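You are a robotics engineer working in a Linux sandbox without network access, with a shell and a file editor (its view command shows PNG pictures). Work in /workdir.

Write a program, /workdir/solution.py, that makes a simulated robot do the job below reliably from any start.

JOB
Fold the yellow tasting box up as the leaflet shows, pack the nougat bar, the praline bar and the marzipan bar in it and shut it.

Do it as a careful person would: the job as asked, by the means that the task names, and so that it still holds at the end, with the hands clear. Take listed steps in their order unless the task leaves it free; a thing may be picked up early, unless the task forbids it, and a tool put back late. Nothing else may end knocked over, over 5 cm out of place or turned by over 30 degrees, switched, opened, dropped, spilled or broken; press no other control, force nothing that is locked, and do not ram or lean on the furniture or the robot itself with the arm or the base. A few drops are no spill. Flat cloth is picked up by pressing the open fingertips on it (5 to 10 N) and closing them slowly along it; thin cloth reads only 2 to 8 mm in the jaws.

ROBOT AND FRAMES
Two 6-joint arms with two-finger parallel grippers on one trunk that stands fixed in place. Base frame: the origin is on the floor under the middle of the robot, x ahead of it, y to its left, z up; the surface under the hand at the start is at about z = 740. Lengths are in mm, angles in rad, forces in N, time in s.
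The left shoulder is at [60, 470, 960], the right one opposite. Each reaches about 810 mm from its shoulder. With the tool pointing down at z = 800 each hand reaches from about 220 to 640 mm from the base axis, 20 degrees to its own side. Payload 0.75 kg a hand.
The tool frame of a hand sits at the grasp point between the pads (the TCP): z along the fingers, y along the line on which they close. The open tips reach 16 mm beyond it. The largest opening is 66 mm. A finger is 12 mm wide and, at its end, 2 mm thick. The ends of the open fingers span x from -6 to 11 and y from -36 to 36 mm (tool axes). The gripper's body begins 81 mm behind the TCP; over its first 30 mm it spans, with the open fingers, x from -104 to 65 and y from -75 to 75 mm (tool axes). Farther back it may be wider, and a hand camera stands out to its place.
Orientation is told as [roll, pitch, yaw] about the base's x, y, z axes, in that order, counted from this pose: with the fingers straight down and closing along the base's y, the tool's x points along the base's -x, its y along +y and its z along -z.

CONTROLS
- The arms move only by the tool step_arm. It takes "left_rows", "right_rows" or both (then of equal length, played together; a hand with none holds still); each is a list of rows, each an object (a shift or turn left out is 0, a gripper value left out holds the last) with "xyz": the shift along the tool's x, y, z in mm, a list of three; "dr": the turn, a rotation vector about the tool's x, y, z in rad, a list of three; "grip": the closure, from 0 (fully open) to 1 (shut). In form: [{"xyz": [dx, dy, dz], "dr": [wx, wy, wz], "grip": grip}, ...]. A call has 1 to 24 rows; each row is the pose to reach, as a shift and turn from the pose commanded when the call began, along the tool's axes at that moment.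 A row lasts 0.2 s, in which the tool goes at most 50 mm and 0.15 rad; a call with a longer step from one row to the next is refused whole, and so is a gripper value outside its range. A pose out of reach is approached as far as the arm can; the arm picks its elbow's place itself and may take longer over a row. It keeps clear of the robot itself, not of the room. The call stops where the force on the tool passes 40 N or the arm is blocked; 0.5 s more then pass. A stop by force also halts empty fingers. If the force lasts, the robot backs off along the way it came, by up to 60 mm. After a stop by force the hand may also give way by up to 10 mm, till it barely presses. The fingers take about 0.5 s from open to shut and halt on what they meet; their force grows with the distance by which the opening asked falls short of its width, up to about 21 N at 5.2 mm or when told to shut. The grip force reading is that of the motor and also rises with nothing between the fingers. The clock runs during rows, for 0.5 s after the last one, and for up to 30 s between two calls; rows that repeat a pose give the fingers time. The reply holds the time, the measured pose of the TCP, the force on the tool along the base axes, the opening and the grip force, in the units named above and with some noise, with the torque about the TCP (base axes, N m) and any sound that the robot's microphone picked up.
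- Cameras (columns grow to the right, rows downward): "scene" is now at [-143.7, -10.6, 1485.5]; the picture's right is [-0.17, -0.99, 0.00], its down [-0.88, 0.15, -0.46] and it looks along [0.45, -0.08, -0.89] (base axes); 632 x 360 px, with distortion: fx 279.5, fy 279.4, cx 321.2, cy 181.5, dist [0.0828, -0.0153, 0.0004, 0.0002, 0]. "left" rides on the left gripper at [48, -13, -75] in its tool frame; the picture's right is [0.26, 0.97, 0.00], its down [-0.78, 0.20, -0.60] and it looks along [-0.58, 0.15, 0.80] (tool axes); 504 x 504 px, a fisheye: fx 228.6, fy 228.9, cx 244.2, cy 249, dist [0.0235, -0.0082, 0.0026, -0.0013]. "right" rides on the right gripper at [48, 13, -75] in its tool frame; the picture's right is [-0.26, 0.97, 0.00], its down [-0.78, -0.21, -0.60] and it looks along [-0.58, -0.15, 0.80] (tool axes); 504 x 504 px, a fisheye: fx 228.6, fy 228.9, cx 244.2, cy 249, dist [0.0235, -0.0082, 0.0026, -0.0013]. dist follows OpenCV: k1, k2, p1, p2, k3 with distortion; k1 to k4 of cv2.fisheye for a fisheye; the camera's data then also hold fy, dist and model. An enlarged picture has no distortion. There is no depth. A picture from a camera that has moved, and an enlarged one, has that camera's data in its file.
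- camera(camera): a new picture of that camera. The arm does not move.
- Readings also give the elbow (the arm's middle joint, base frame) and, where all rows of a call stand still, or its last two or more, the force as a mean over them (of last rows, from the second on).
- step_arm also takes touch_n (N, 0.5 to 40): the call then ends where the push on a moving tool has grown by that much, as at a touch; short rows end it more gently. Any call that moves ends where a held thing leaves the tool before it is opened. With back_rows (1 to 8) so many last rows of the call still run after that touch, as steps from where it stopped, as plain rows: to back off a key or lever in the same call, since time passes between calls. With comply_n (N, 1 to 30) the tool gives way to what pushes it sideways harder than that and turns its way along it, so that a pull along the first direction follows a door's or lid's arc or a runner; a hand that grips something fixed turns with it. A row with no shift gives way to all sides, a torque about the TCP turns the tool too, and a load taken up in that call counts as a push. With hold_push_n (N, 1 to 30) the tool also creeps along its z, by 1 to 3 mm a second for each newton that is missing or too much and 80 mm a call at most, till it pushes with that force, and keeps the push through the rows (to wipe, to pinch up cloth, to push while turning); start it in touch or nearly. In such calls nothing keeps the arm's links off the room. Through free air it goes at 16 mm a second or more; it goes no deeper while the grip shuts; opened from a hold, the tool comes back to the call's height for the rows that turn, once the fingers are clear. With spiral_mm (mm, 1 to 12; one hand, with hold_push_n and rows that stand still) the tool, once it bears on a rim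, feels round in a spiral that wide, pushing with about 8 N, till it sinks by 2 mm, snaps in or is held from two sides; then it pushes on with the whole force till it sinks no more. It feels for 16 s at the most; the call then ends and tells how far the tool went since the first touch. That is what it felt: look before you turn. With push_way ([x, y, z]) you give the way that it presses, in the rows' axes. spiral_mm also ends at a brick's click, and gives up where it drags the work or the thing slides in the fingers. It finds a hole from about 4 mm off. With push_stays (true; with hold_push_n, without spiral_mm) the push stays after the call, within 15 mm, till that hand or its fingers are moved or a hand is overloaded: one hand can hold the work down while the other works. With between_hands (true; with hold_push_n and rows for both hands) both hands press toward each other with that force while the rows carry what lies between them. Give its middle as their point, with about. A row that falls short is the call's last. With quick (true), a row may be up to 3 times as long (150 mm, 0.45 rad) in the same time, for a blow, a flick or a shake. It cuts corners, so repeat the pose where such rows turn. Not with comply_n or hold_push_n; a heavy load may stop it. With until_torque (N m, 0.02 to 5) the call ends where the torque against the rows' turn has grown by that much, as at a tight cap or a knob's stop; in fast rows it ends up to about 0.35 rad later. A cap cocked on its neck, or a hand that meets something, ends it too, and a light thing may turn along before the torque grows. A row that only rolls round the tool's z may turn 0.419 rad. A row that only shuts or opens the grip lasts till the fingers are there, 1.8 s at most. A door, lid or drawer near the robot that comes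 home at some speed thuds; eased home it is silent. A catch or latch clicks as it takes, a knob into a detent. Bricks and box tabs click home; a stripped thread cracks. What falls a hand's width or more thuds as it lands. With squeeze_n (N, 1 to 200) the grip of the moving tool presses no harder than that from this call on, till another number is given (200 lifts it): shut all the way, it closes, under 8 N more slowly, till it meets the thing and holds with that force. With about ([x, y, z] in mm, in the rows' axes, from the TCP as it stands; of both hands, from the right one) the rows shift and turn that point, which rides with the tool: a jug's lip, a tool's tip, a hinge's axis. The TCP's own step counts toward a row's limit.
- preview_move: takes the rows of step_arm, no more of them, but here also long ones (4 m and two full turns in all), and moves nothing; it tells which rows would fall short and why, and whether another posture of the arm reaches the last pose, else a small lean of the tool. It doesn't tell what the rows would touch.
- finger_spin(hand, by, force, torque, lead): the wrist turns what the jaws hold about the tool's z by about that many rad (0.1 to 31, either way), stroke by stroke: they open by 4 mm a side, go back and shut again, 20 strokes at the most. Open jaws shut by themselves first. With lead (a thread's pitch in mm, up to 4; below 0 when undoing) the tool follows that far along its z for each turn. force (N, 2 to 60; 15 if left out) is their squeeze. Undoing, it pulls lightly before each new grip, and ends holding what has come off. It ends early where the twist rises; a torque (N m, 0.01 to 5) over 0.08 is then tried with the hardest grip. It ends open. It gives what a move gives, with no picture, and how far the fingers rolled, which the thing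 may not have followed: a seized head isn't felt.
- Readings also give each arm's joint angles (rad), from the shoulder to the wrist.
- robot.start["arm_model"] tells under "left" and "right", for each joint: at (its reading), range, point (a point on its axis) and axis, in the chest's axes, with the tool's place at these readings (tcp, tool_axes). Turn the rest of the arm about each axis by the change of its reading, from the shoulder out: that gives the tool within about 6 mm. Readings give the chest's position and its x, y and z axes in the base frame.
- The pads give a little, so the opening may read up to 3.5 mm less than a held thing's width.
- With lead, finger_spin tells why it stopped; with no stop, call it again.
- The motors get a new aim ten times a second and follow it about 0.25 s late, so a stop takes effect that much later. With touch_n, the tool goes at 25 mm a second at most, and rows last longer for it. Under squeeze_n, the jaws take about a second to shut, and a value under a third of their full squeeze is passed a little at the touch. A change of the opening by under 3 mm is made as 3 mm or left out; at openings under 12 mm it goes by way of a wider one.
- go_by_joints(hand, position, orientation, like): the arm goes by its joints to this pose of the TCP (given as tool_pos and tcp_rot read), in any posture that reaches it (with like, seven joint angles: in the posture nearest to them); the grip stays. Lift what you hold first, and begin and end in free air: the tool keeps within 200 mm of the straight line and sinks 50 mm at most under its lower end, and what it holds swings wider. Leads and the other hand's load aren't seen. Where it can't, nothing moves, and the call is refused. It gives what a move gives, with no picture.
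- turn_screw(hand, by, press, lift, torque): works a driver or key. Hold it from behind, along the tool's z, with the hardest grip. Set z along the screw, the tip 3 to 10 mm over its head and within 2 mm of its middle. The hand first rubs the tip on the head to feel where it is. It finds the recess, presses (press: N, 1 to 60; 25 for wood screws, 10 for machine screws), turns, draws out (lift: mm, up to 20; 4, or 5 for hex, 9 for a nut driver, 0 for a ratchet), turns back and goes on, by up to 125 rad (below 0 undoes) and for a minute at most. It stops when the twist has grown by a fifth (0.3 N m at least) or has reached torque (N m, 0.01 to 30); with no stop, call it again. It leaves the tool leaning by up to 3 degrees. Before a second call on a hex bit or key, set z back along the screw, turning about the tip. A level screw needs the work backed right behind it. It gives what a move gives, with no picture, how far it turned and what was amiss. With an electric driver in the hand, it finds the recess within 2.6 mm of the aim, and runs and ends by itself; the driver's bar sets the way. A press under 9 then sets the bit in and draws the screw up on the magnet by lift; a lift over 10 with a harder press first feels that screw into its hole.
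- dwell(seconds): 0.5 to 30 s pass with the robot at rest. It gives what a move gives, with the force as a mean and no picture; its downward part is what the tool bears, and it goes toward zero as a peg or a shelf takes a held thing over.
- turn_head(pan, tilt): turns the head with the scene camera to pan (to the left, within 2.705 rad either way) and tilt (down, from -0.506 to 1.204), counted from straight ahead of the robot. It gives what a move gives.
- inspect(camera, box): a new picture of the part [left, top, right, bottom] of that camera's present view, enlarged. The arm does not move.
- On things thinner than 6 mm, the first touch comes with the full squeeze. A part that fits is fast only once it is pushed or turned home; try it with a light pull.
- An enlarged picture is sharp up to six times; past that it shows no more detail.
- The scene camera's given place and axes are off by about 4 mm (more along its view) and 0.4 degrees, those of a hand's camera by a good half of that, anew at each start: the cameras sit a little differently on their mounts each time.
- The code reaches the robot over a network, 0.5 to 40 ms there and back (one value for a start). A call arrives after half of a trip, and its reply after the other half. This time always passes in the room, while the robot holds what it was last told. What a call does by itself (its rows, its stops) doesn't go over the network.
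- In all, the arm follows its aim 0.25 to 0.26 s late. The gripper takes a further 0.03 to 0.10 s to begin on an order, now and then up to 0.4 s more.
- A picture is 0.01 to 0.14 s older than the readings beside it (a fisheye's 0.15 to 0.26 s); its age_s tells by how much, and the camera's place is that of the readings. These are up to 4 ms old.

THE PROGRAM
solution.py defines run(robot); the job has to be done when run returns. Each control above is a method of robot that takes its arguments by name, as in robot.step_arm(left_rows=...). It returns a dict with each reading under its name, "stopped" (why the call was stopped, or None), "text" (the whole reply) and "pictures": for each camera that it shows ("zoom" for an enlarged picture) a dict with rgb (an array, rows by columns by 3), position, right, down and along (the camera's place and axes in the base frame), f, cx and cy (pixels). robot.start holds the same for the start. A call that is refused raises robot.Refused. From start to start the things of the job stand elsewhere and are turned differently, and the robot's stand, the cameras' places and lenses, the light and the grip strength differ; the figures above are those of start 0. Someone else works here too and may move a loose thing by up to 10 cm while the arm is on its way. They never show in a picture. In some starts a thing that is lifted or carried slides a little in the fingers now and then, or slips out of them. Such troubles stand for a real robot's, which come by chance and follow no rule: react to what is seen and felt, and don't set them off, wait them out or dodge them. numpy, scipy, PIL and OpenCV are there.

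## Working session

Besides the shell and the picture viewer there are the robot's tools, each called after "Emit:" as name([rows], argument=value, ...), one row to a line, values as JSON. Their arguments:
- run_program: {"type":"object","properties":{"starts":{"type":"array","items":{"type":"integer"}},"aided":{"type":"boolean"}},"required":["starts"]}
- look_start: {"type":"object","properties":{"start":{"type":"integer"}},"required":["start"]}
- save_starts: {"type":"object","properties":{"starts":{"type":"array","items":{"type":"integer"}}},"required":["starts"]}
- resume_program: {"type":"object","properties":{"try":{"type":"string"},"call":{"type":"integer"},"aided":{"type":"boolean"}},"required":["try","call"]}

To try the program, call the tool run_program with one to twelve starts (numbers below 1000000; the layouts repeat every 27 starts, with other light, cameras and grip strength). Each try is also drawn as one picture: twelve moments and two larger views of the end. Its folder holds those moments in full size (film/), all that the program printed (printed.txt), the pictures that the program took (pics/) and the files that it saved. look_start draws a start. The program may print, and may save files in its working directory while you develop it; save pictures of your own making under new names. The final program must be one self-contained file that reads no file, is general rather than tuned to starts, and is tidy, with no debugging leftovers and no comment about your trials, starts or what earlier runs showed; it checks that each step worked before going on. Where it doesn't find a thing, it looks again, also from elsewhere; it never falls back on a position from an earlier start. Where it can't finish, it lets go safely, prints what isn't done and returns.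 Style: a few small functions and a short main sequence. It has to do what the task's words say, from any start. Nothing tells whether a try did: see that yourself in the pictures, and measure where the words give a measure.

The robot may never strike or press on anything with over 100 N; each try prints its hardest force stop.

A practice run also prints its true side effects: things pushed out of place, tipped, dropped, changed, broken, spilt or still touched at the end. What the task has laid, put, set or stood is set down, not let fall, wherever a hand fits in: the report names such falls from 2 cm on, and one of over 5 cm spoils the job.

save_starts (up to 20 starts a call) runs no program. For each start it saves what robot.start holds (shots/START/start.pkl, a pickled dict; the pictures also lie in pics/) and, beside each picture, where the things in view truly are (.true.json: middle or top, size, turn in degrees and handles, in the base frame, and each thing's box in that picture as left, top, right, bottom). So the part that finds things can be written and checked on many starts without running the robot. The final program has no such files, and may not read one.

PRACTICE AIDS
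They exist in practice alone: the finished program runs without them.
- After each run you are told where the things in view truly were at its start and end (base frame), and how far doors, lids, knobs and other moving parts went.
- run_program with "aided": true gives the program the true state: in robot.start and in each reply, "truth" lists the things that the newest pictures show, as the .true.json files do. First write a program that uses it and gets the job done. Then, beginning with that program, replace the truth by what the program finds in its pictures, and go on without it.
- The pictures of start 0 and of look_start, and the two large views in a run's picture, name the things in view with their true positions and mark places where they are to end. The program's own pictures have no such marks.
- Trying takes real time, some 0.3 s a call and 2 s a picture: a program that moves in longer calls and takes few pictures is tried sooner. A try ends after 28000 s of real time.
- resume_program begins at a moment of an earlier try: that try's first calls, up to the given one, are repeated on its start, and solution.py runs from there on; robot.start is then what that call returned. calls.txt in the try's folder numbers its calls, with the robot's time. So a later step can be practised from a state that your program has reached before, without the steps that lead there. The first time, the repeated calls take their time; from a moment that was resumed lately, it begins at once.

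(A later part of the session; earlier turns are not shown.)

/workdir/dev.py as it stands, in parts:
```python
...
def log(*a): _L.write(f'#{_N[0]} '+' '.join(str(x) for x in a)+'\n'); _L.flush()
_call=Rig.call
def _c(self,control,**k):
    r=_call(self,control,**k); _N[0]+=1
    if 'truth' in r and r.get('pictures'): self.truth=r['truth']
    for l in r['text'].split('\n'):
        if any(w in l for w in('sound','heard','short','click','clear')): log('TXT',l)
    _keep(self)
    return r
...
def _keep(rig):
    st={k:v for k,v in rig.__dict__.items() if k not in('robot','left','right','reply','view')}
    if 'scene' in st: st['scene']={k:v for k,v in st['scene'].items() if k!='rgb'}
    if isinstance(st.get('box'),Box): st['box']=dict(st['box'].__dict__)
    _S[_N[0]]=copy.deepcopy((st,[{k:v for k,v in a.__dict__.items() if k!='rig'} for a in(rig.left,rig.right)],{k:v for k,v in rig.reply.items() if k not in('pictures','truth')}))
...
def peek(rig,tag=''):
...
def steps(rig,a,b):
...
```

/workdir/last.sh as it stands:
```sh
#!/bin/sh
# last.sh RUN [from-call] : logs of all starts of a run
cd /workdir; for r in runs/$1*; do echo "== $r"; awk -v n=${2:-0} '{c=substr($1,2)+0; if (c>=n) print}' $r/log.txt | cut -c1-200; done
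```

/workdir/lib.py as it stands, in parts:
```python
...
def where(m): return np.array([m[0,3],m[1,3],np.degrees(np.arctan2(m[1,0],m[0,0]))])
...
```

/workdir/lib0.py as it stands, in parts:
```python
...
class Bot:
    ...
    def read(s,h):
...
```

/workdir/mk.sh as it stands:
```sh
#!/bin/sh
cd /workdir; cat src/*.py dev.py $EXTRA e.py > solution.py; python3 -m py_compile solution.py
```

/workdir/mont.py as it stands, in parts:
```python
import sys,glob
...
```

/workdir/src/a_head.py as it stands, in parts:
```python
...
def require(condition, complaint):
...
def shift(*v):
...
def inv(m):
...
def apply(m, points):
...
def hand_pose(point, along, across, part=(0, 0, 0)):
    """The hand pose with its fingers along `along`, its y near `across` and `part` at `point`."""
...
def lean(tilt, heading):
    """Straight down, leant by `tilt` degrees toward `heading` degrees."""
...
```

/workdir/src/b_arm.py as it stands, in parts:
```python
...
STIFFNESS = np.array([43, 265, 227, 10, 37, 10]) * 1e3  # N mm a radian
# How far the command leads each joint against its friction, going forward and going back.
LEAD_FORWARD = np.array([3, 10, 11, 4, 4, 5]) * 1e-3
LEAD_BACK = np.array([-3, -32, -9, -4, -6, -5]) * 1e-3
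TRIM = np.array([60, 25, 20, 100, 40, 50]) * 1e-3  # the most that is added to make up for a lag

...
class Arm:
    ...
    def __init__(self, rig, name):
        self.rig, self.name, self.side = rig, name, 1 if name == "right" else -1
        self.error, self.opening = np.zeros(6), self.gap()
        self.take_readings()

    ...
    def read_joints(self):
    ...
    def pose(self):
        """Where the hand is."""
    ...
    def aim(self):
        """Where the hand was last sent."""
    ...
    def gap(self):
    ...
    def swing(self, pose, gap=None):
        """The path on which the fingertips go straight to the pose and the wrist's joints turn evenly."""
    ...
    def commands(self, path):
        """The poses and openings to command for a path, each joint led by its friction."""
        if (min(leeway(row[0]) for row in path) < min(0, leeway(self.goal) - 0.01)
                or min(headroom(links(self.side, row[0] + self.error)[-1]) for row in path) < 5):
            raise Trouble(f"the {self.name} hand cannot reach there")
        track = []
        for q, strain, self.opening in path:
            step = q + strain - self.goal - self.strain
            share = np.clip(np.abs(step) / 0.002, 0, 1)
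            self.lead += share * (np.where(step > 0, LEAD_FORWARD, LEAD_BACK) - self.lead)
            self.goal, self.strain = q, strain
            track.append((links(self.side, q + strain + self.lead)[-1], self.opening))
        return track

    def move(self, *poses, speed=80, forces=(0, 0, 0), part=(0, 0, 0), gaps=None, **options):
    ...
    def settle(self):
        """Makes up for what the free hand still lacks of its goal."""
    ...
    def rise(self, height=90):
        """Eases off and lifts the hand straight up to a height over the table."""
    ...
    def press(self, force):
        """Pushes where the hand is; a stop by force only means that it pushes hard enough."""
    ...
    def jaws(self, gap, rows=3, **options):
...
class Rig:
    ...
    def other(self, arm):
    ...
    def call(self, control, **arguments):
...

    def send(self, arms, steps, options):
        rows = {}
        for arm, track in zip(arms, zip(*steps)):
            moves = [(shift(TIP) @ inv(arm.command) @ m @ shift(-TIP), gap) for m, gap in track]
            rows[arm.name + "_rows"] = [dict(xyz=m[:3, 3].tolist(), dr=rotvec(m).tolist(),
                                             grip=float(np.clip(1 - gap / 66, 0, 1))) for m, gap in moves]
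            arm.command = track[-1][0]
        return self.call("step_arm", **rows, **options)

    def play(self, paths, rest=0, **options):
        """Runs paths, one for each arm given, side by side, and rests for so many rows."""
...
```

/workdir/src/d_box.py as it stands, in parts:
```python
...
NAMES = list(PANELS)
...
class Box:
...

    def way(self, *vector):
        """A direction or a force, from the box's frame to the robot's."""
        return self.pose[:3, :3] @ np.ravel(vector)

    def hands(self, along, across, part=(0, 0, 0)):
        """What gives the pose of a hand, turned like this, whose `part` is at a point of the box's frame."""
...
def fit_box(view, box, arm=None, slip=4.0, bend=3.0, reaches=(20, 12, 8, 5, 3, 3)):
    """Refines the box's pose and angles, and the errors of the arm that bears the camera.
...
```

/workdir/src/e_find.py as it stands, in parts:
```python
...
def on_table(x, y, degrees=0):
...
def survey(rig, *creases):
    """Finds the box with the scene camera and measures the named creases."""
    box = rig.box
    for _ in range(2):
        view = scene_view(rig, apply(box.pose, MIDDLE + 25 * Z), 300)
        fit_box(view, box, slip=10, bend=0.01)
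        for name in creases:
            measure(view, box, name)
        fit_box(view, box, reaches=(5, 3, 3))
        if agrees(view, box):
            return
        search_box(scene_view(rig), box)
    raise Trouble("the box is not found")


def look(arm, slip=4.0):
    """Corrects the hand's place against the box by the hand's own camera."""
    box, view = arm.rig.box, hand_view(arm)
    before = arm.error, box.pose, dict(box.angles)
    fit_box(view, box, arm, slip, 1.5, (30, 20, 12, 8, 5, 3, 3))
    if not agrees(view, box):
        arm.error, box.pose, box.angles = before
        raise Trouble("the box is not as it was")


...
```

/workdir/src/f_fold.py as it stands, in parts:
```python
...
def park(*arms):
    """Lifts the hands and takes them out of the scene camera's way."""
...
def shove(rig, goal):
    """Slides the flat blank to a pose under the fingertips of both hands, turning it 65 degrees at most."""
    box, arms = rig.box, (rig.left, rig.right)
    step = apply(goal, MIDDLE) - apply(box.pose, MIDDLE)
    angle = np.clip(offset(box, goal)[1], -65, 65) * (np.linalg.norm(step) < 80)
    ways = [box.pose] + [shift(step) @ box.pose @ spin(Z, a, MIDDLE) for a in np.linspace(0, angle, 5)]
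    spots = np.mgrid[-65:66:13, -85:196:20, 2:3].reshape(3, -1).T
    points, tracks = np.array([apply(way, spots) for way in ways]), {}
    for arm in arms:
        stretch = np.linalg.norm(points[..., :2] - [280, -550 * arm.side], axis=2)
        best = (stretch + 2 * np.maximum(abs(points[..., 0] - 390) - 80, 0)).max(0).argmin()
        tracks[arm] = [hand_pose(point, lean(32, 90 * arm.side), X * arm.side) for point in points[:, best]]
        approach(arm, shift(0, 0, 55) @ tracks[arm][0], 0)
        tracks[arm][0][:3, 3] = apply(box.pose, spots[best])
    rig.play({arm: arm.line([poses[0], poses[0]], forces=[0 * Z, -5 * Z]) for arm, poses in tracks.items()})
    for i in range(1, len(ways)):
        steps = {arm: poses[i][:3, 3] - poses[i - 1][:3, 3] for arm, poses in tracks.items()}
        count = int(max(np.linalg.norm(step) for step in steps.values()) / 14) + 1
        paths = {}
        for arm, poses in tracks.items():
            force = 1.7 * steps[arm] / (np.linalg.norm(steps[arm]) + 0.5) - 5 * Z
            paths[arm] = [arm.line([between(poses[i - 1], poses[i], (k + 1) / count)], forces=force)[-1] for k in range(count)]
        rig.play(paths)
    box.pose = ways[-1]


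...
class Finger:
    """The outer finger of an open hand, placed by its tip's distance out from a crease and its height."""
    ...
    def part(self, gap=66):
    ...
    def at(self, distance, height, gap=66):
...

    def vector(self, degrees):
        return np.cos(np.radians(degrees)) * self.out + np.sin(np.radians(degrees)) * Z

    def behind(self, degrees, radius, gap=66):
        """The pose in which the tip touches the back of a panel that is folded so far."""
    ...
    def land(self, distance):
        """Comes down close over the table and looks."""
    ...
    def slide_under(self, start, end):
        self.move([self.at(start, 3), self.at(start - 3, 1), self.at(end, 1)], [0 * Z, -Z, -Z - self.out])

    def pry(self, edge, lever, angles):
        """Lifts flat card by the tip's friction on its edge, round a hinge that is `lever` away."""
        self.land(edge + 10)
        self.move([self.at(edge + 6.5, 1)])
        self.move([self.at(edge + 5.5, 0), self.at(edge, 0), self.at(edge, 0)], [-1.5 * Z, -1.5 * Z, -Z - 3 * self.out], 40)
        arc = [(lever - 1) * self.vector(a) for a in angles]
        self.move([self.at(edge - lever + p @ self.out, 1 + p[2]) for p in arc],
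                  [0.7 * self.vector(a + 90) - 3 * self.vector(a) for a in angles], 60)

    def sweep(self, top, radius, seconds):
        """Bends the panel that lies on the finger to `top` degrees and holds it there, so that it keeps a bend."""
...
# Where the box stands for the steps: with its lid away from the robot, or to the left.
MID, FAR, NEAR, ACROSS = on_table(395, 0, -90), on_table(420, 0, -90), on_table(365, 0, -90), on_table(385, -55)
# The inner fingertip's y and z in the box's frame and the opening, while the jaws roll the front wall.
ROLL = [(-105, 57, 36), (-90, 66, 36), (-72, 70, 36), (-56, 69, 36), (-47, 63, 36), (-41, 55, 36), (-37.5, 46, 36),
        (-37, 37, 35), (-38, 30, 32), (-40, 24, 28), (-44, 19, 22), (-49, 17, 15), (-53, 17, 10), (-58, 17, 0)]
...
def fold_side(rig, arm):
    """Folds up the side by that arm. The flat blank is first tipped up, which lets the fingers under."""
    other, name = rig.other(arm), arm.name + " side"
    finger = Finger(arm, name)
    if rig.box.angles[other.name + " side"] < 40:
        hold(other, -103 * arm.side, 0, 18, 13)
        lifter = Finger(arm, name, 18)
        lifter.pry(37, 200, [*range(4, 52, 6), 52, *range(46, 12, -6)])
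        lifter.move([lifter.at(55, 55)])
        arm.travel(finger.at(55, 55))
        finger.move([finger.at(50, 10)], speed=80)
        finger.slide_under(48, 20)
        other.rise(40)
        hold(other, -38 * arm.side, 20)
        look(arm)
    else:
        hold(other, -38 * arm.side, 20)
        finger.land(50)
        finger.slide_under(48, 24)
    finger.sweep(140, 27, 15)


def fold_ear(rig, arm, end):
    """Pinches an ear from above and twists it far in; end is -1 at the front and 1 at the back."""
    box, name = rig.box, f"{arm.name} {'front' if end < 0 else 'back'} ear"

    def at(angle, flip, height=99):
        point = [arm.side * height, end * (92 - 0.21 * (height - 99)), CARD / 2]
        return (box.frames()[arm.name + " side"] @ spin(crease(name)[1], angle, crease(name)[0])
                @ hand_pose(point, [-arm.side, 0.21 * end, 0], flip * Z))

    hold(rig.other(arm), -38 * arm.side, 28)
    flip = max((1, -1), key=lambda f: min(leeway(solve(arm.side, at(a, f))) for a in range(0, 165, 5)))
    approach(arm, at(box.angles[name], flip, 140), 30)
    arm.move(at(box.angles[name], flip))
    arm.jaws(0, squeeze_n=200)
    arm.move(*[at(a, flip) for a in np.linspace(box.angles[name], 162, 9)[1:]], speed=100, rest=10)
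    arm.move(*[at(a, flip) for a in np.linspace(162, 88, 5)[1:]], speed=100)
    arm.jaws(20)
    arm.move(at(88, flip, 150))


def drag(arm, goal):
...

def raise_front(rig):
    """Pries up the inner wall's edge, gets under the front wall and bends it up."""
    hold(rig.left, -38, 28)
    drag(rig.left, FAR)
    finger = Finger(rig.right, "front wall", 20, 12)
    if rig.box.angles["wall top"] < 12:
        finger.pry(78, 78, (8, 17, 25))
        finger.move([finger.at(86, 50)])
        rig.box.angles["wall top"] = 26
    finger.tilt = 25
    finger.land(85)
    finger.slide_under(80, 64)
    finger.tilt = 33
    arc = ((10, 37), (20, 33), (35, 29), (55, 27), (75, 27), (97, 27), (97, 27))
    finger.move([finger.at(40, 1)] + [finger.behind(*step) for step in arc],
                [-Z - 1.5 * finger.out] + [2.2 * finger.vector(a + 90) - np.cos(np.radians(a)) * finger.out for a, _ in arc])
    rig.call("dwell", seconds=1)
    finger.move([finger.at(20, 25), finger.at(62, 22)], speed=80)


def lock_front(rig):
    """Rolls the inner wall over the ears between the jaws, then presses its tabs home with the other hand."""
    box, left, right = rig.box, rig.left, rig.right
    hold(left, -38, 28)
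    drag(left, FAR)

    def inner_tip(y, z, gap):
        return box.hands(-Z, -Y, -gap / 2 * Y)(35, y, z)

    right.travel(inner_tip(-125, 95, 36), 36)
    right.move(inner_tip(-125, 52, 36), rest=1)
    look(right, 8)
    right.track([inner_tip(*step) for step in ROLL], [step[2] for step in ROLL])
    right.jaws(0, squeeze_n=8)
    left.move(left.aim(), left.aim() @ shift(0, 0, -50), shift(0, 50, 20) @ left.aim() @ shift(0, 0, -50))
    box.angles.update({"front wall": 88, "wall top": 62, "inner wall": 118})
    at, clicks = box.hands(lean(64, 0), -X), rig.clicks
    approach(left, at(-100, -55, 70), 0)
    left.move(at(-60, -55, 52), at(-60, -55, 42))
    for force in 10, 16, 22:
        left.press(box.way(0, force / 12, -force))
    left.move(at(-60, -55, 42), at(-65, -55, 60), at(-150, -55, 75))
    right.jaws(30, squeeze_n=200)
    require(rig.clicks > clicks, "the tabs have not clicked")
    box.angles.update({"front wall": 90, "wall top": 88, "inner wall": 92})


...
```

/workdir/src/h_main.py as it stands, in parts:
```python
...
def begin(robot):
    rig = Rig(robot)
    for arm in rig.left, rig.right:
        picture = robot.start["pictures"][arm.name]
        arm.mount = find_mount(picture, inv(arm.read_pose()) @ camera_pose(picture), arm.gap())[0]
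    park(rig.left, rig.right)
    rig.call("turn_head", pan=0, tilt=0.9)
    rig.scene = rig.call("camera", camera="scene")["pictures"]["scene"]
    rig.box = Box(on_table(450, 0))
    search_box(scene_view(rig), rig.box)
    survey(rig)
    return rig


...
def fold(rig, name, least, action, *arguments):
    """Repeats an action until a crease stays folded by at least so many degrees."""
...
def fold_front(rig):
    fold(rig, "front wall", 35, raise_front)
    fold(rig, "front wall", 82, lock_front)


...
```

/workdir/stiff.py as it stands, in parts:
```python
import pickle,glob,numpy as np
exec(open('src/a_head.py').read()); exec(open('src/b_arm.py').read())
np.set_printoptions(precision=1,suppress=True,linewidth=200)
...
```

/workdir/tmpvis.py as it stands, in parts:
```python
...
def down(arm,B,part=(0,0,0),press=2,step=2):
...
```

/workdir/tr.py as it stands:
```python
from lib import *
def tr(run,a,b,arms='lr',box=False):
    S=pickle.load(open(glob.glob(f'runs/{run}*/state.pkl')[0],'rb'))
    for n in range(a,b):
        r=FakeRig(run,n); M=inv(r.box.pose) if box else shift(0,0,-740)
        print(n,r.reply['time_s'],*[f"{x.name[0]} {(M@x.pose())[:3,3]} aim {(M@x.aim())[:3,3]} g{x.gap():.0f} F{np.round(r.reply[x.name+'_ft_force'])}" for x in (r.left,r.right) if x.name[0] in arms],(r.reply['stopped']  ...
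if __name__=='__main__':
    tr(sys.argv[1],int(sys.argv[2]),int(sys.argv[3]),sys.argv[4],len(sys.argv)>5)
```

```bash
cd /workdir && python3 - <<'EOF'
s=open('src/b_arm.py').read()
s=s.replace('''# How far the command leads each joint against its friction, going forward and going back.
LEAD_FORWARD = np.array([3, 10, 11, 4, 4, 5]) * 1e-3
LEAD_BACK = np.array([-3, -32, -9, -4, -6, -5]) * 1e-3
''','''# How far the command has to lead each joint against its friction, going forward and going back.
FRICTION = np.array([[2, 10, 8, 3, 2, 3], [-3, -27, -5, -3, -7, -3]]) * 1e-3
''')
s=s.replace("np.where(step > 0, LEAD_FORWARD, LEAD_BACK)","np.where(step > 0, *self.friction)")
s=s.replace("self.error, self.opening = np.zeros(6), self.gap()","self.error, self.opening, self.friction = np.zeros(6), self.gap(), FRICTION.copy()")
s=s.replace('''    def send(self, arms, steps, options):''','''    def feel_friction(self):
        """Rocks all joints a little, to learn how far they lag."""
        middles = {arm: arm.goal for arm in (self.left, self.right)}
        for turn_number in range(7):
            back = turn_number % 2
            self.play({arm: [(q + (0.5 - back) * 0.02 * k, np.zeros(6), arm.opening) for k in (1, 2, 2)]
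                       for arm, q in middles.items()})
            for arm in middles:
                arm.friction[back] += 0.35 * (arm.goal - arm.read_joints()) * [1, 1, 1, 0, 1, 0]

    def send(self, arms, steps, options):''')
open('src/b_arm.py','w').write(s)
s=open('src/h_main.py').read()
s=s.replace('''    park(rig.left, rig.right)
    rig.call("turn_head"''','''    rig.play({arm: arm.swing(hand_pose([400, -140 * arm.side, 900], lean(20, 90 * arm.side), Y)) for arm in (rig.left, rig.right)})
    rig.feel_friction()
    park(rig.left, rig.right)
    rig.call("turn_head"''')
open('src/h_main.py','w').write(s)
s=open('src/f_fold.py').read()
s=s.replace("lean(32, 90 * arm.side), X * arm.side)","lean(30, 90 * arm.side), Y)")
s=s.replace("forces=[0 * Z, -5 * Z]","forces=[0 * Z, -7 * Z]").replace("force = 1.7 * steps[arm] / (np.linalg.norm(steps[arm]) + 0.5) - 5 * Z","force = 2.2 * steps[arm] / (np.linalg.norm(steps[arm]) + 2) - 7 * Z")
s=s.replace('''        self.move([self.at(edge + 5.5, 0), self.at(edge, 0), self.at(edge, 0)], [-1.5 * Z, -1.5 * Z, -Z - 3 * self.out], 40)
''','''        self.move([self.at(edge + 5, -3), self.at(edge, -3)], [-2 * Z, -2 * Z - 3 * self.out], 25)
        self.move([self.at(edge, 5)], [-3 * self.out], 6)
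''')
s=s.replace('''        self.move([self.at(start, 3), self.at(start - 3, 1), self.at(end, 1)], [0 * Z, -Z, -Z - self.out])
''','''        self.move([self.at(start, 2), self.at(end, 2)])
        self.arm.settle()
''')
open('src/f_fold.py','w').write(s)
s=open('dev.py').read()
s+='''
def tip(arm,part=(0,0,0)): return str(apply(inv(arm.rig.box.pose)@arm.pose(),part).round().astype(int).tolist()).replace(' ','')
_hold=hold
def hold(arm,*a,**k): _hold(arm,*a,**k); log('  held',a[:2],tip(arm))
def ftip(f):
    p=apply(inv(f.box.pose)@f.arm.pose(),f.part(f.arm.gap()))-f.origin; q=apply(inv(f.box.pose)@f.arm.aim(),f.part(f.arm.opening))-f.origin
    return f'({p@f.out:.0f},{p[2]:.0f}) aim ({q@f.out:.0f},{q[2]:.0f})'
VERB=[0]
_fm=Finger.move
def _fmove(self,*a,**k):
    _fm(self,*a,**k)
    if VERB[0]: log('   f',ftip(self))
Finger.move=_fmove
'''
s=s.replace('''    r=_call(self,control,**k); _N[0]+=1
''','''    r=_call(self,control,**k); _N[0]+=1
    if control=='dwell' and 'truth' in self.robot.start: _keep(self); peek(self)
''')
open('dev.py','w').write(s)
EOF
cat > e.py <<'EOF'
def experiment(robot):
    VERB[0]=1; rig=begin(robot); steps(rig,0,8)
EOF
./mk.sh; ./last.sh 066_start7 | head -12
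```

```text
== runs/066_start7
#7  survey 0.02 479,103,15 d(0,-2,0)
#8  bar nougat [ 552. -271.] nou(546,-268,750,-113) pra(638,-196,750,121) mar(323,-6,750,88)
#11 put_aside marzipan
#31 shove
#33  look l [5,3,3] 0.01 479,103,15 d(-1,-1,-1)
#35  look r [9,2,12] 0.01 479,103,15 d(1,0,0)
#45  survey 0.03 463,-35,18 d(1,-2,-0)
#45 shove
#47  look l [1,0,1] 0.01 463,-35,18 d(2,-2,-2)
#49  look r [3,-2,0] 0.01 463,-35,18 d(5,-0,-0)
#61  survey 0.24 0.03 433,-32,-34 d(-0,-2,0)
```

Emit:
run_program(starts=[0,4], aided=true)

```text
start 0: the program ran to its end; ended at 434 s after 282 calls; force stops 0; side effects: none; picture: runs/068_start0/film.png
truly, at the start (base frame, mm): yellow tasting box middle [451.0, 51.0, 741.0], turned -165.0 degrees; nougat bar middle [348.0, -268.0, 750.0], turned -109.0 degrees; yellow tasting box inside top [451.0, 49.0, 743.0], turned -165.0 degrees; praline bar middle [462.0, -299.0, 750.0], turned -160.0 degrees; marzipan bar middle [493.0, 418.0, 750.0], turned -143.0 degrees; yellow tasting box inner wall middle [418.0, 170.0, 741.0], turned to 0.0 degrees (shut 90.0, open 0.0); yellow tasting box wall top middle [424.0, 149.0, 741.0], turned to -0.0 degrees (shut 90.0, open 0.0); yellow tasting box front wall middle [429.0, 128.0, 741.0], turned to -0.0 degrees (shut 90.0, open 0.0); yellow tasting box right back ear middle [375.0, -52.0, 741.0], turned to 0.0 degrees (shut 90.0, open 0.0); yellow tasting box right lid wing middle [405.0, -125.0, 741.0], turned to 0.0 degrees (shut 90.0, open 0.0); yellow tasting box right front ear middle [333.0, 102.0, 741.0], turned to -0.0 degrees (shut 90.0, open 0.0); yellow tasting box right side middle [354.0, 24.0, 741.0], turned to 0.0 degrees (shut 90.0, open 0.0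); yellow tasting box left front ear middle [526.0, 155.0, 741.0], turned to 0.0 degrees (shut 90.0, open 0.0); yellow tasting box lid middle [492.0, -99.0, 741.0], turned to -0.0 degrees (shut 90.0, open 0.0); yellow tasting box back wall middle [472.0, -27.0, 741.0], turned to -0.0 degrees (shut 90.0, open 0.0); yellow tasting box lid flap middle [510.0, -167.0, 741.0], turned to 0.0 degrees (shut 90.0, open 0.0)
truly, at the end (base frame, mm): yellow tasting box middle [420.0, 7.0, 742.0], turned -90.0 degrees; nougat bar middle [348.0, -268.0, 750.0], turned -109.0 degrees; yellow tasting box inside top [422.0, 7.0, 743.0], turned -90.0 degrees; praline bar middle [462.0, -299.0, 750.0], turned -160.0 degrees; marzipan bar middle [493.0, 418.0, 750.0], turned -143.0 degrees; yellow tasting box left side middle [420.0, 93.0, 760.0], turned to 75.5 degrees (shut 90.0, open 0.0); yellow tasting box left front ear middle [359.0, 71.0, 765.0], turned to 83.1 degrees (shut 90.0, open 0.0); yellow tasting box right side middle [421.0, -79.0, 759.0], turned to 73.9 degrees (shut 90.0, open 0.0); yellow tasting box right front ear middle [360.0, -58.0, 765.0], turned to 83.7 degrees (shut 90.0, open 0.0); yellow tasting box left back ear middle [480.0, 73.0, 765.0], turned to 84.1 degrees (shut 90.0, open 0.0); yellow tasting box right back ear middle [481.0, -59.0, 765.0], turned to 82.8 degrees (shut 90.0, open 0.0)
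truly, parts that move: yellow tasting box inner wall turns from 90 (shut) to 0 (open) degrees: 0 at the start, 0 to 0.8 on the way, 0.8 at the end; yellow tasting box wall top turns from 90 (shut) to 0 (open) degrees: -0 at the start, -0.1 to 0.8 on the way, 0.8 at the end; yellow tasting box front wall turns from 90 (shut) to 0 (open) degrees: -0 at the start, -0.1 to 3.4 on the way, 0.2 at the end; yellow tasting box right back ear turns from 90 (shut) to 0 (open) degrees: 0 at the start, -1.6 to 147.4 on the way, 82.8 at the end; yellow tasting box right lid wing turns from 90 (shut) to 0 (open) degrees: 0 at the start, 0 to 0.1 on the way, 0.1 at the end; yellow tasting box right front ear turns from 90 (shut) to 0 (open) degrees: -0 at the start, -0.6 to 148.9 on the way, 83.7 at the end; yellow tasting box right side turns from 90 (shut) to 0 (open) degrees: 0 at the start, 0 to 133.3 on the way, 73.9 at the end; yellow tasting box left front ear turns from 90 (shut) to 0 (open) degrees: 0 at the start, -10.1 to 148.1 on the way, 83.1 at the end

start 4: the program ran to its end; ended at 431 s after 284 calls; force stops 0; side effects: none; picture: runs/068_start4/film.png
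truly, at the start (base frame, mm): yellow tasting box middle [478.0, -55.0, 741.0], turned 7.0 degrees; nougat bar middle [370.0, -277.0, 750.0], turned 1.0 degrees; yellow tasting box inside top [478.0, -53.0, 743.0], turned 7.0 degrees; praline bar middle [570.0, -272.0, 750.0], turned -176.0 degrees; marzipan bar middle [487.0, 314.0, 750.0], turned -165.0 degrees; yellow tasting box left lid wing middle [369.0, 91.0, 741.0], turned to 0.0 degrees (shut 90.0, open 0.0); yellow tasting box left back ear middle [369.0, 12.0, 741.0], turned to 0.0 degrees (shut 90.0, open 0.0); yellow tasting box inner wall middle [493.0, -178.0, 741.0], turned to 0.0 degrees (shut 90.0, open 0.0); yellow tasting box lid middle [459.0, 99.0, 741.0], turned to -0.0 degrees (shut 90.0, open 0.0); yellow tasting box lid flap middle [450.0, 169.0, 741.0], turned to 0.0 degrees (shut 90.0, open 0.0); yellow tasting box wall top middle [490.0, -156.0, 741.0], turned to -0.0 degrees (shut 90.0, open 0.0); yellow tasting box left front ear middle [389.0, -147.0, 741.0], turned to 0.0 degrees (shut 90.0, open 0.0); yellow tasting box front wall middle [488.0, -135.0, 741.0], turned to -0.0 degrees (shut 90.0, open 0.0); yellow tasting box back wall middle [468.0, 25.0, 741.0], turned to -0.0 degrees (shut 90.0, open 0.0); yellow tasting box left side middle [378.0, -67.0, 741.0], turned to 0.0 degrees (shut 90.0, open 0.0); yellow tasting box right lid wing middle [548.0, 113.0, 741.0], turned to 0.0 degrees (shut 90.0, open 0.0)
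truly, at the end (base frame, mm): yellow tasting box middle [426.0, 9.0, 742.0], turned -82.0 degrees; nougat bar middle [370.0, -277.0, 750.0], turned 1.0 degrees; yellow tasting box inside top [428.0, 10.0, 743.0], turned -82.0 degrees; praline bar middle [570.0, -272.0, 750.0], turned -176.0 degrees; marzipan bar middle [487.0, 314.0, 750.0], turned -165.0 degrees; yellow tasting box left side middle [414.0, 94.0, 760.0], turned to 76.3 degrees (shut 90.0, open 0.0); yellow tasting box right front ear middle [375.0, -63.0, 765.0], turned to 81.8 degrees (shut 90.0, open 0.0); yellow tasting box left front ear middle [357.0, 64.0, 765.0], turned to 82.7 degrees (shut 90.0, open 0.0); yellow tasting box right side middle [439.0, -76.0, 760.0], turned to 76.0 degrees (shut 90.0, open 0.0); yellow tasting box left back ear middle [477.0, 83.0, 764.0], turned to 83.6 degrees (shut 90.0, open 0.0)
truly, parts that move: yellow tasting box left lid wing turns from 90 (shut) to 0 (open) degrees: 0 at the start, 0 to 4.4 on the way, 1.4 at the end; yellow tasting box left back ear turns from 90 (shut) to 0 (open) degrees: 0 at the start, -17.2 to 149.1 on the way, 83.6 at the end; yellow tasting box inner wall turns from 90 (shut) to 0 (open) degrees: 0 at the start, 0 to 12.1 on the way, 1.2 at the end; yellow tasting box lid turns from 90 (shut) to 0 (open) degrees: -0 at the start, -0.1 to 0.2 on the way, -0 at the end; yellow tasting box lid flap turns from 90 (shut) to 0 (open) degrees: 0 at the start, 0 to 0.1 on the way, 0.1 at the end; yellow tasting box wall top turns from 90 (shut) to 0 (open) degrees: -0 at the start, -0.1 to 13.3 on the way, 1.1 at the end; yellow tasting box left front ear turns from 90 (shut) to 0 (open) degrees: 0 at the start, -17.2 to 147.5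 on the way, 82.7 at the end; yellow tasting box front wall turns from 90 (shut) to 0 (open) degrees: -0 at the start, -0.1 to 8.2 on the way, 0.3 at the end
```

```bash
cd /workdir && ./last.sh 068_start0 | sed -E 's/ d\([^)]*\)//' | awk '{ if ($2=="f") printf " %s/%s", $3,$5; else printf "\n%s",$0}' | cut -c1-220 | head -75; ./last.sh 068_start4 185 | sed -E 's/ d\([^)]*\)//' | awk '{ if ($2=="f") printf " %s/%s", $3,$5; else printf "\n%s",$0}' | cut -c1-260
```

```text
== runs/068_start0
#15  survey 0.03 451,51,-165
#16  bar nougat [ 357. -270.] nou(348,-268,750,-109) pra(462,-299,750,-160) mar(493,418,750,-143)
#18 shove
#20  look l [-1,-3,4] 0.01 451,51,-165
#22  look r [5,-4,8] 0.03 451,51,-165
#34  survey 0.29 0.02 419,29,-126
#34 shove
#36  look l [0,-1,1] 0.03 419,29,-126
#38  look r [1,1,-1] 0.01 419,29,-126
#50  survey 0.22 0.02 415,11,-102
#50 shove
#52  look l [1,1,-1] 0.04 415,11,-102
#54  look r [-2,1,1] 0.02 415,11,-102
#64  survey 0.02 404,-1,-96
#64 shove
#66  look l [1,0,0] 0.04 404,-1,-96
#68  look r [1,-1,0] 0.04 404,-1,-96
#78  survey 0.02 401,0,-93
#79  bar nougat [ 356. -270.] nou(348,-268,750,-109) pra(462,-299,750,-160) mar(493,418,750,-143)
#81 MARK after 0 lay_out t 91.7 real 94
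#81 fold_side right
#83  look l [-1,1,1] 0.02 401,0,-93
#85   held (-103, 0) [-101,1,7]
#88  look r [0,3,1] 0.02 402,-2,-93 (44,4)/(43,1) (37,4)/(37,-3) (34,4)/(37,5) (26,56)/(28,56) (54,54)/(55,55) (50,12)/(50,10) (27,6)/(20,2)
#103  look l [1,1,-10] 0.01 402,2,-94 tilt3 LS=15/2
#105   held (-38, 20) [-45,19,-3]
#106  look r [-2,-8,-7] 0.02 400,10,-94 RS=11/3 LS=15/3 (23,16)/(23,15)
#118   peek  399,12,-95 RS=133/3 LS=15/3
#123  survey 0.02 399,12,-95 LS=15/6 RS=79
#123 fold_side left
#125  look r [-2,4,2] 0.03 399,12,-95 LS=15/7
#127   held (38, 20) [41,20,3]
#130  look l [5,-3,9] 0.03 399,10,-95 LS=15/7 (25,3)/(24,2) (18,15)/(23,15)
#144   peek  399,8,-95 LS=139/7 LBE=-10/1 LFE=-10/1
#149  survey 0.03 400,8,-95 LFE=-0 LS=83 LBE=-0
#149 MARK after 1 fold_sides t 203.2 real 222
#149 fold_ear left -1
#151  look r [0,2,3] 0.03 400,8,-95
#153   held (38, 28) [39,29,5]
#156  look l [-3,1,0] 0.05 400,7,-95
#167  survey 0.02 401,6,-95 LFE=83 LS=78
#167 fold_ear left 1
#169  look r [0,0,-1] 0.03 401,6,-95
#171   held (38, 28) [41,27,4]
#173  look l [0,1,-1] 0.04 401,4,-95
#184  survey 0.02 401,4,-95 LBE=84
#184 fold_ear right -1
#186  look l [2,2,1] 0.03 401,4,-95
#188   held (-38, 28) [-39,29,4]
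#191  look r [0,-3,1] 0.05 402,6,-96
#202  survey 0.02 402,7,-96 RFE=84
#202 fold_ear right 1
#204  look l [1,0,-1] 0.03 402,7,-96
#206   held (-38, 28) [-38,28,4]
#208  look r [-1,4,0] 0.03 404,7,-96
#219  survey 0.02 404,8,-96 RS=74 RBE=83/76
#219 MARK after 2 fold_ears t 341.7 real 381
#219 raise_front
#221  look l [0,0,0] 0.04 404,8,-96 RBE=83/76
#223   held (-38, 28) [-39,28,4]
#228  look r [-2,1,0] 0.03 424,6,-96 RBE=83/76 (86,-1)/(85,1) (85,-5)/(78,-3) (86,-4)/(78,5) (85,0)/(70,34) (86,44)/(86,50)
#236  look r [5,0,-3] 0.05 424,6,-96 WT=0/23 RBE=83/76 (72,-1)/(64,2) (-20,28)/(-2,28)
#243   peek  450,16,-91 WT=1/23 RBE=83/76 (62,19)/(62,22)
#248  survey 0.06 445,8,-90
#248 raise_front
#250  look l [0,0,-1] 0.03 445,8,-90 RBE=83/76 WT=1/23
#252   held (-38, 28) [-39,28,3]
#257  look r [6,-1,1] 0.05 411,2,-90 WT=1/21 RBE=83/76
#258 TXT right hand out of reach, approached as far as the arm can: row 2 (row 2: the arm would meet the robot's body; short by 6.0 mm and 0.017 rad)
#258 PRINT raise_front: a move fell short: out of reach [('raise_front', 922), ('slide_under', 827), ('_fmove', 1418)]
#266  survey 0.03 411,5,-90
#266 raise_front
#268  look l [0,0,0] 0.04 411,5,-90 WT=1/21

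== runs/068_start4
#186  survey 0.02 405,-1,-88 LBE=84
#186 fold_ear right -1
#188  look l [3,2,0] 0.04 405,-1,-88
#190   held (-38, 28) [-37,28,7]
#193  look r [1,0,-1] 0.06 405,-1,-88
#204  survey 0.02 406,0,-87 RFE=82
#204 fold_ear right 1
#206  look l [1,1,0] 0.04 406,0,-87
#208   held (-38, 28) [-39,27,6]
#210  look r [1,-1,-1] 0.03 406,1,-87
#221  survey 0.02 407,2,-87 RS=76 RBE=85
#221 MARK after 2 fold_ears t 340.3 real 394
#221 raise_front
#223  look l [0,0,0] 0.04 407,2,-87
#225   held (-38, 28) [-38,27,7]
#230  look r [1,-2,1] 0.04 422,1,-86 (82,2)/(85,1) (78,2)/(78,-3) (77,3)/(78,5) (67,28)/(70,34) (85,45)/(86,50)
#238  look r [2,-1,-3] 0.06 427,3,-84 WT=-0/23 (73,-1)/(64,2) (-18,28)/(-2,28)
#245   peek  451,14,-83 WT=1/23 (60,18)/(62,22)
#250  survey 0.05 445,7,-82
#250 raise_front
#252  look l [0,1,-1] 0.04 445,7,-82 WT=1/23
#254   held (-38, 28) [-37,27,5]
#259  look r [6,2,2] 0.06 408,-7,-82 WT=1/23
#260 TXT right hand out of reach, approached as far as the arm can: row 1 (row 1: the arm would meet the robot's body; short by 4.0 mm and 0.0 rad)
#260 PRINT raise_front: a move fell short: out of reach [('raise_front', 922), ('slide_under', 827), ('_fmove', 1418)]
#268  survey 0.03 409,-5,-82
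#268 raise_front
#270  look l [0,0,1] 0.03 409,-5,-82 WT=1/23
#272   held (-38, 28) [-38,28,6]
#276 TXT right hand out of reach, approached as far as the arm can: row 3 (row 3: the arm would meet the robot's body; short by 8.0 mm and 0.0 rad)
#276 PRINT raise_front: a move fell short: out of reach [('raise_front', 921), ('land', 823), ('move', 233)]
#284  survey 0.05 426,9,-82
#284 EXC [('experiment', 1422), ('steps', 1400), ('fold_front', 1256), ('fold', 1209)] Trouble('the front wall does not stay folded')
```

```bash
cd /workdir && python3 tr.py 068_start0 23 29 lr; python3 mont.py 2 1 runs/068_start0/v228.jpg runs/068_start4/v230.jpg; grep -E "TRUE" runs/034*/log.txt | head -8 | cut -c1-150
```

```text
23 24.9 l [475.6 142.    5.2] aim [477.1 144.2   2. ] g0 F[ 3. -2. 17.] r [411.6 -41.8   6.2] aim [409.9 -42.4   2. ] g0 F[ 6.  6. 16.] 
24 25.9 l [456.1 143.1   5.4] aim [458.2 144.1   2. ] g0 F[12. -3.  5.] r [386.3 -40.7   6.4] aim [389.3 -41.8   2. ] g0 F[11.  6.  5.] 
25 27.2 l [414.5 139.5   5.3] aim [417.4 142.    2. ] g0 F[11. -3.  5.] r [411.5 -65.1   6.6] aim [403.2 -55.7   2. ] g0 F[-10.  -6.  11.] 
26 28.4 l [377.  126.9   5.4] aim [378.7 128.6   2. ] g0 F[12. -2.  2.] r [424.2 -70.3   6.5] aim [420.5 -65.2   2. ] g0 F[-12.  -4.  18.] 
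27 29.5 l [342.6 101.5   5.2] aim [345.4 104.9   2. ] g0 F[10. -2.  2.] r [442.  -72.8   6.6] aim [439.7 -69.4   2. ] g0 F[-14.  -6.  18.] 
28 30.8 l [322.   70.9   5.2] aim [320.   72.9   2. ] g0 F[ 2. 11. 15.] r [462.7 -73.4   6.5] aim [459.3 -68.2   2. ] g0 F[-16.  -8.  18.] 
#178   TRUE  391,-10,-92 LBE=87 LS=82 RFE=-5 LFE=87 RS=82 RBE=88
#187   TRUE  391,-10,-92 LBE=87 LS=82 RFE=84 LFE=87 RS=82 RBE=88
#192   TRUE  426,-4,-92 LBE=86 LS=82 RFE=84 LFE=87 RBE=88 RS=82
#196   TRUE  428,-3,-91 LBE=86 IW=15 LS=82 WT=25 FW=6 RFE=84 LFE=87 RBE=88 RS=82
#198   TRUE free 428,-3,-91 LBE=86 LS=82 WT=11 LFE=87 RFE=84 RBE=88 RS=82
#201   TRUE  428,-3,-91 LBE=86 WT=11 LS=82 RFE=84 LFE=87 RBE=88 RS=82
#203   TRUE  428,-3,-91 FW=10 WT=28 LBE=86 IW=9 LS=82 RFE=84 LFE=87 RS=82 RBE=88
#205   TRUE  428,-3,-91 LBE=86 WT=13 FW=48 IW=2 LS=82 RFE=84 LFE=87 RS=82 RBE=88
```

View /workdir/m.png

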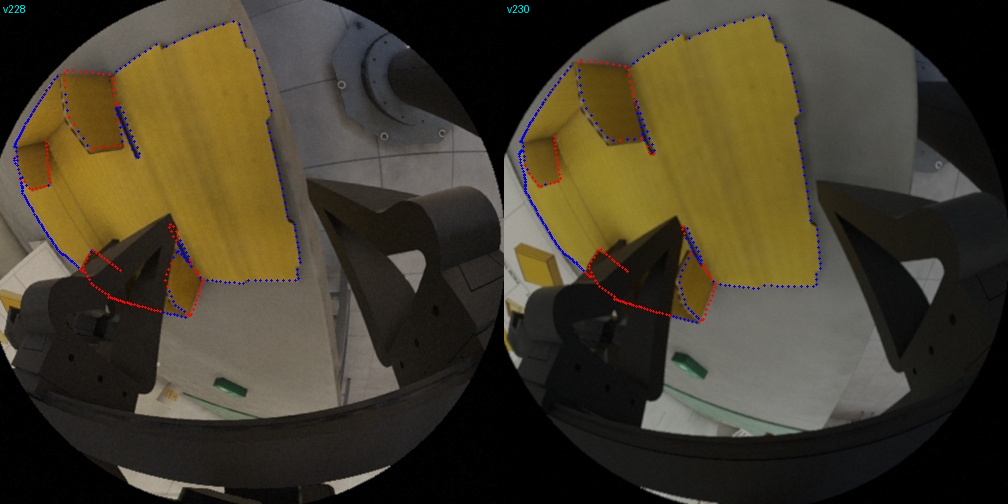

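```bash
cd /workdir && python3 - <<'EOF'
def sub(f,*pairs):
    s=open(f).read()
    for a,b in zip(pairs[::2],pairs[1::2]):
        assert a in s,a
        s=s.replace(a,b)
    open(f,'w').write(s)
open('ed.py','w').write('''def sub(f,*pairs):
    s=open(f).read()
    for a,b in zip(pairs[::2],pairs[1::2]):
        assert a in s,a
        s=s.replace(a,b)
    open(f,'w').write(s)
def put(f,name,text):
    """replace top-level def or method"""
    import re
    s=open(f).read(); m=re.search(r'^( *)def '+name+r'\\(.*?(?=^\\1(?:def |class |# ---|[A-Z_, ]+ = )|^(?:def |class |# ---|[A-Z_, ]+ = )|\\Z)',s,re.S|re.M); assert m,name
    tail=s[m.start():m.end()]; nl=len(tail)-len(tail.rstrip('\\n'))
    open(f,'w').write(s[:m.start()]+text.strip('\\n')+'\\n'*nl+s[m.end():])
''')
from ed import *
F='src/f_fold.py'
sub(F,"lean(30, 90 * arm.side), Y)","lean(23, 90 * arm.side), Y)","forces=[0 * Z, -7 * Z]","forces=[0 * Z, -11 * Z]","force = 2.2 * steps[arm] / (np.linalg.norm(steps[arm]) + 2) - 7 * Z","force = 2.5 * steps[arm] / (np.linalg.norm(steps[arm]) + 2) - 11 * Z",
'''        self.move([self.at(edge, 5)], [-3 * self.out], 6)
''','''        self.move([self.at(edge, 5)], [-3 * self.out], 6)
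        require(self.distance() < edge + 4, "the finger has not reached the card")
''',
'''    def vector(self, degrees):''','''    def distance(self):
        return (apply(inv(self.box.pose) @ self.arm.pose(), self.part()) - self.origin) @ self.out

    def vector(self, degrees):''',
'''        other.rise(40)
        hold(other, -38 * arm.side, 20)
        look(arm)
''','''        at = rig.box.hands(lean(25, 90 - 90 * arm.side), -X)
        other.rise(35)
        other.move(at(-38 * arm.side, 20, 35), at(-38 * arm.side, 20, 2))
        other.press(-17 * Z)
        rig.box.angles.update({name: 9, other.name + " side": 15})
        look(arm, 8)
''',"finger.slide_under(48, 20)","finger.slide_under(48, 24)","finger.sweep(140, 27, 15)","finger.sweep(141, 27, 15)",
'''    arm.jaws(0, squeeze_n=200)
''','''    arm.jaws(0, squeeze_n=200)
    box.angles[arm.name + " side"] = 86
''',
'''    arm.move(*[at(a, flip) for a in np.linspace(162, 88, 5)[1:]], speed=100)
''','''    box.angles[arm.name + " side"] = 90
    arm.move(*[at(a, flip) for a in np.linspace(165, 88, 5)[1:]], speed=100)
''',"162, 9)","165, 9)",
'''    arm.move(at(88, flip, 150))
''','''    arm.move(at(88, flip, 150))
    box.angles[arm.name + " side"] = 83
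''',
"on_table(420, 0, -90)","on_table(424, 0, -90)",
"(-72, 70, 36), (-56, 69, 36), (-47, 63, 36)","(-72, 67, 36), (-56, 66, 36), (-47, 62, 36)","(-90, 66, 36)","(-90, 63, 36)",
'''    hold(left, -38, 28)
    drag(left, FAR)
''','''    hold(left, -38, 28)
''')
put(F,'drag','''
def drag(arm, x):
    """Slides the box to a distance from the robot, under the fingertips that hold it down."""
    box = arm.rig.box
    for _ in range(3):
        step, start = x - box.pose[0, 3], arm.pose()
        if abs(step) > 4:
            arm.move(shift(step * X) @ arm.aim(), forces=2.5 * np.sign(step) * X - 13 * Z, speed=40)
            arm.press(-17 * Z)
            box.pose = shift(*(arm.pose() - start)[:2, 3], 0) @ box.pose


def pry_front(rig):
    """Pries up the inner wall's edge. Each try moves the box on a little, as the table's edge may be in the way."""
    hold(rig.left, -38, 28)
    drag(rig.left, max(FRONT_FREE, rig.box.pose[0, 3] + 9))
    finger = Finger(rig.right, "front wall", 20, 12)
    finger.pry(78, 78, (9, 18, 27, 36))
    finger.move([finger.at(84, 58)])
''')
put(F,'raise_front','''
def raise_front(rig):
    """Gets under the front wall and bends it up."""
    hold(rig.left, -38, 28)
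    drag(rig.left, max(FRONT_FREE, rig.box.pose[0, 3]))
    finger = Finger(rig.right, "front wall", 20, 12)
    finger.land(85)
    finger.slide_under(82, 72)
    finger.tilt = 33
    arc = ((8, 55), (16, 38), (35, 29), (55, 27), (75, 27), (97, 27))
    finger.move([finger.behind(*step) for step in arc],
                [2.2 * finger.vector(a + 90) - np.cos(np.radians(a)) * finger.out for a, _ in arc])
    rig.call("dwell", seconds=1)
    finger.move([finger.at(20, 25), finger.at(62, 22)], speed=80)
''')
sub(F,'MID, FAR, NEAR, ACROSS = on_table(395, 0, -90), on_table(424, 0, -90), on_table(365, 0, -90), on_table(385, -55)\n','MID, NEAR, ACROSS = on_table(395, 0, -90), on_table(365, 0, -90), on_table(385, -55)\nFRONT_FREE = 424  # from this x on, a hand fits between the robot and the flat front wall\n')
sub('src/h_main.py','''    fold(rig, "front wall", 35, raise_front)
''','''    fold(rig, "wall top", 10, pry_front)
    fold(rig, "front wall", 35, raise_front)
''')
sub('src/d_box.py','''    def way(self, *vector):''','''    def play(self):
        """How many degrees each crease may be off; one that has not been bent is flat."""
        return [5.0 if abs(self.angles[name]) > 1 else 0.01 for name in NAMES[1:]]

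    def way(self, *vector):''')
sub('src/e_find.py',"fit_box(view, box, arm, slip, 1.5,","fit_box(view, box, arm, slip, box.play(),","fit_box(view, box, reaches=(5, 3, 3))","fit_box(view, box, bend=box.play(), reaches=(5, 3, 3))")
EOF
./mk.sh; cat > last.sh <<'EOF'
#!/bin/sh
# last.sh RUN [from-call] [to-call]: logs of all starts of a run
cd /workdir; for r in runs/$1*; do echo; echo "== $r"; awk -v n=${2:-0} -v m=${3:-9999} '{c=substr($1,2)+0; if (c>=n && c<=m) print}' $r/log.txt | sed -E 's/ d\(-?[0-4],-?[0-4],-?[0-2]\)//; s/  +/ /g' | awk '{ if ($2=="f") printf " %s/%s", $3,$5; else if ($2=="look"||$2=="held"||$2=="peek"||$2=="survey") { $1=""; printf " |%s",$0 } else printf "\n%s",$0}' | cut -c1-${W:-420}; done
EOF
```

```text
(no output)
```

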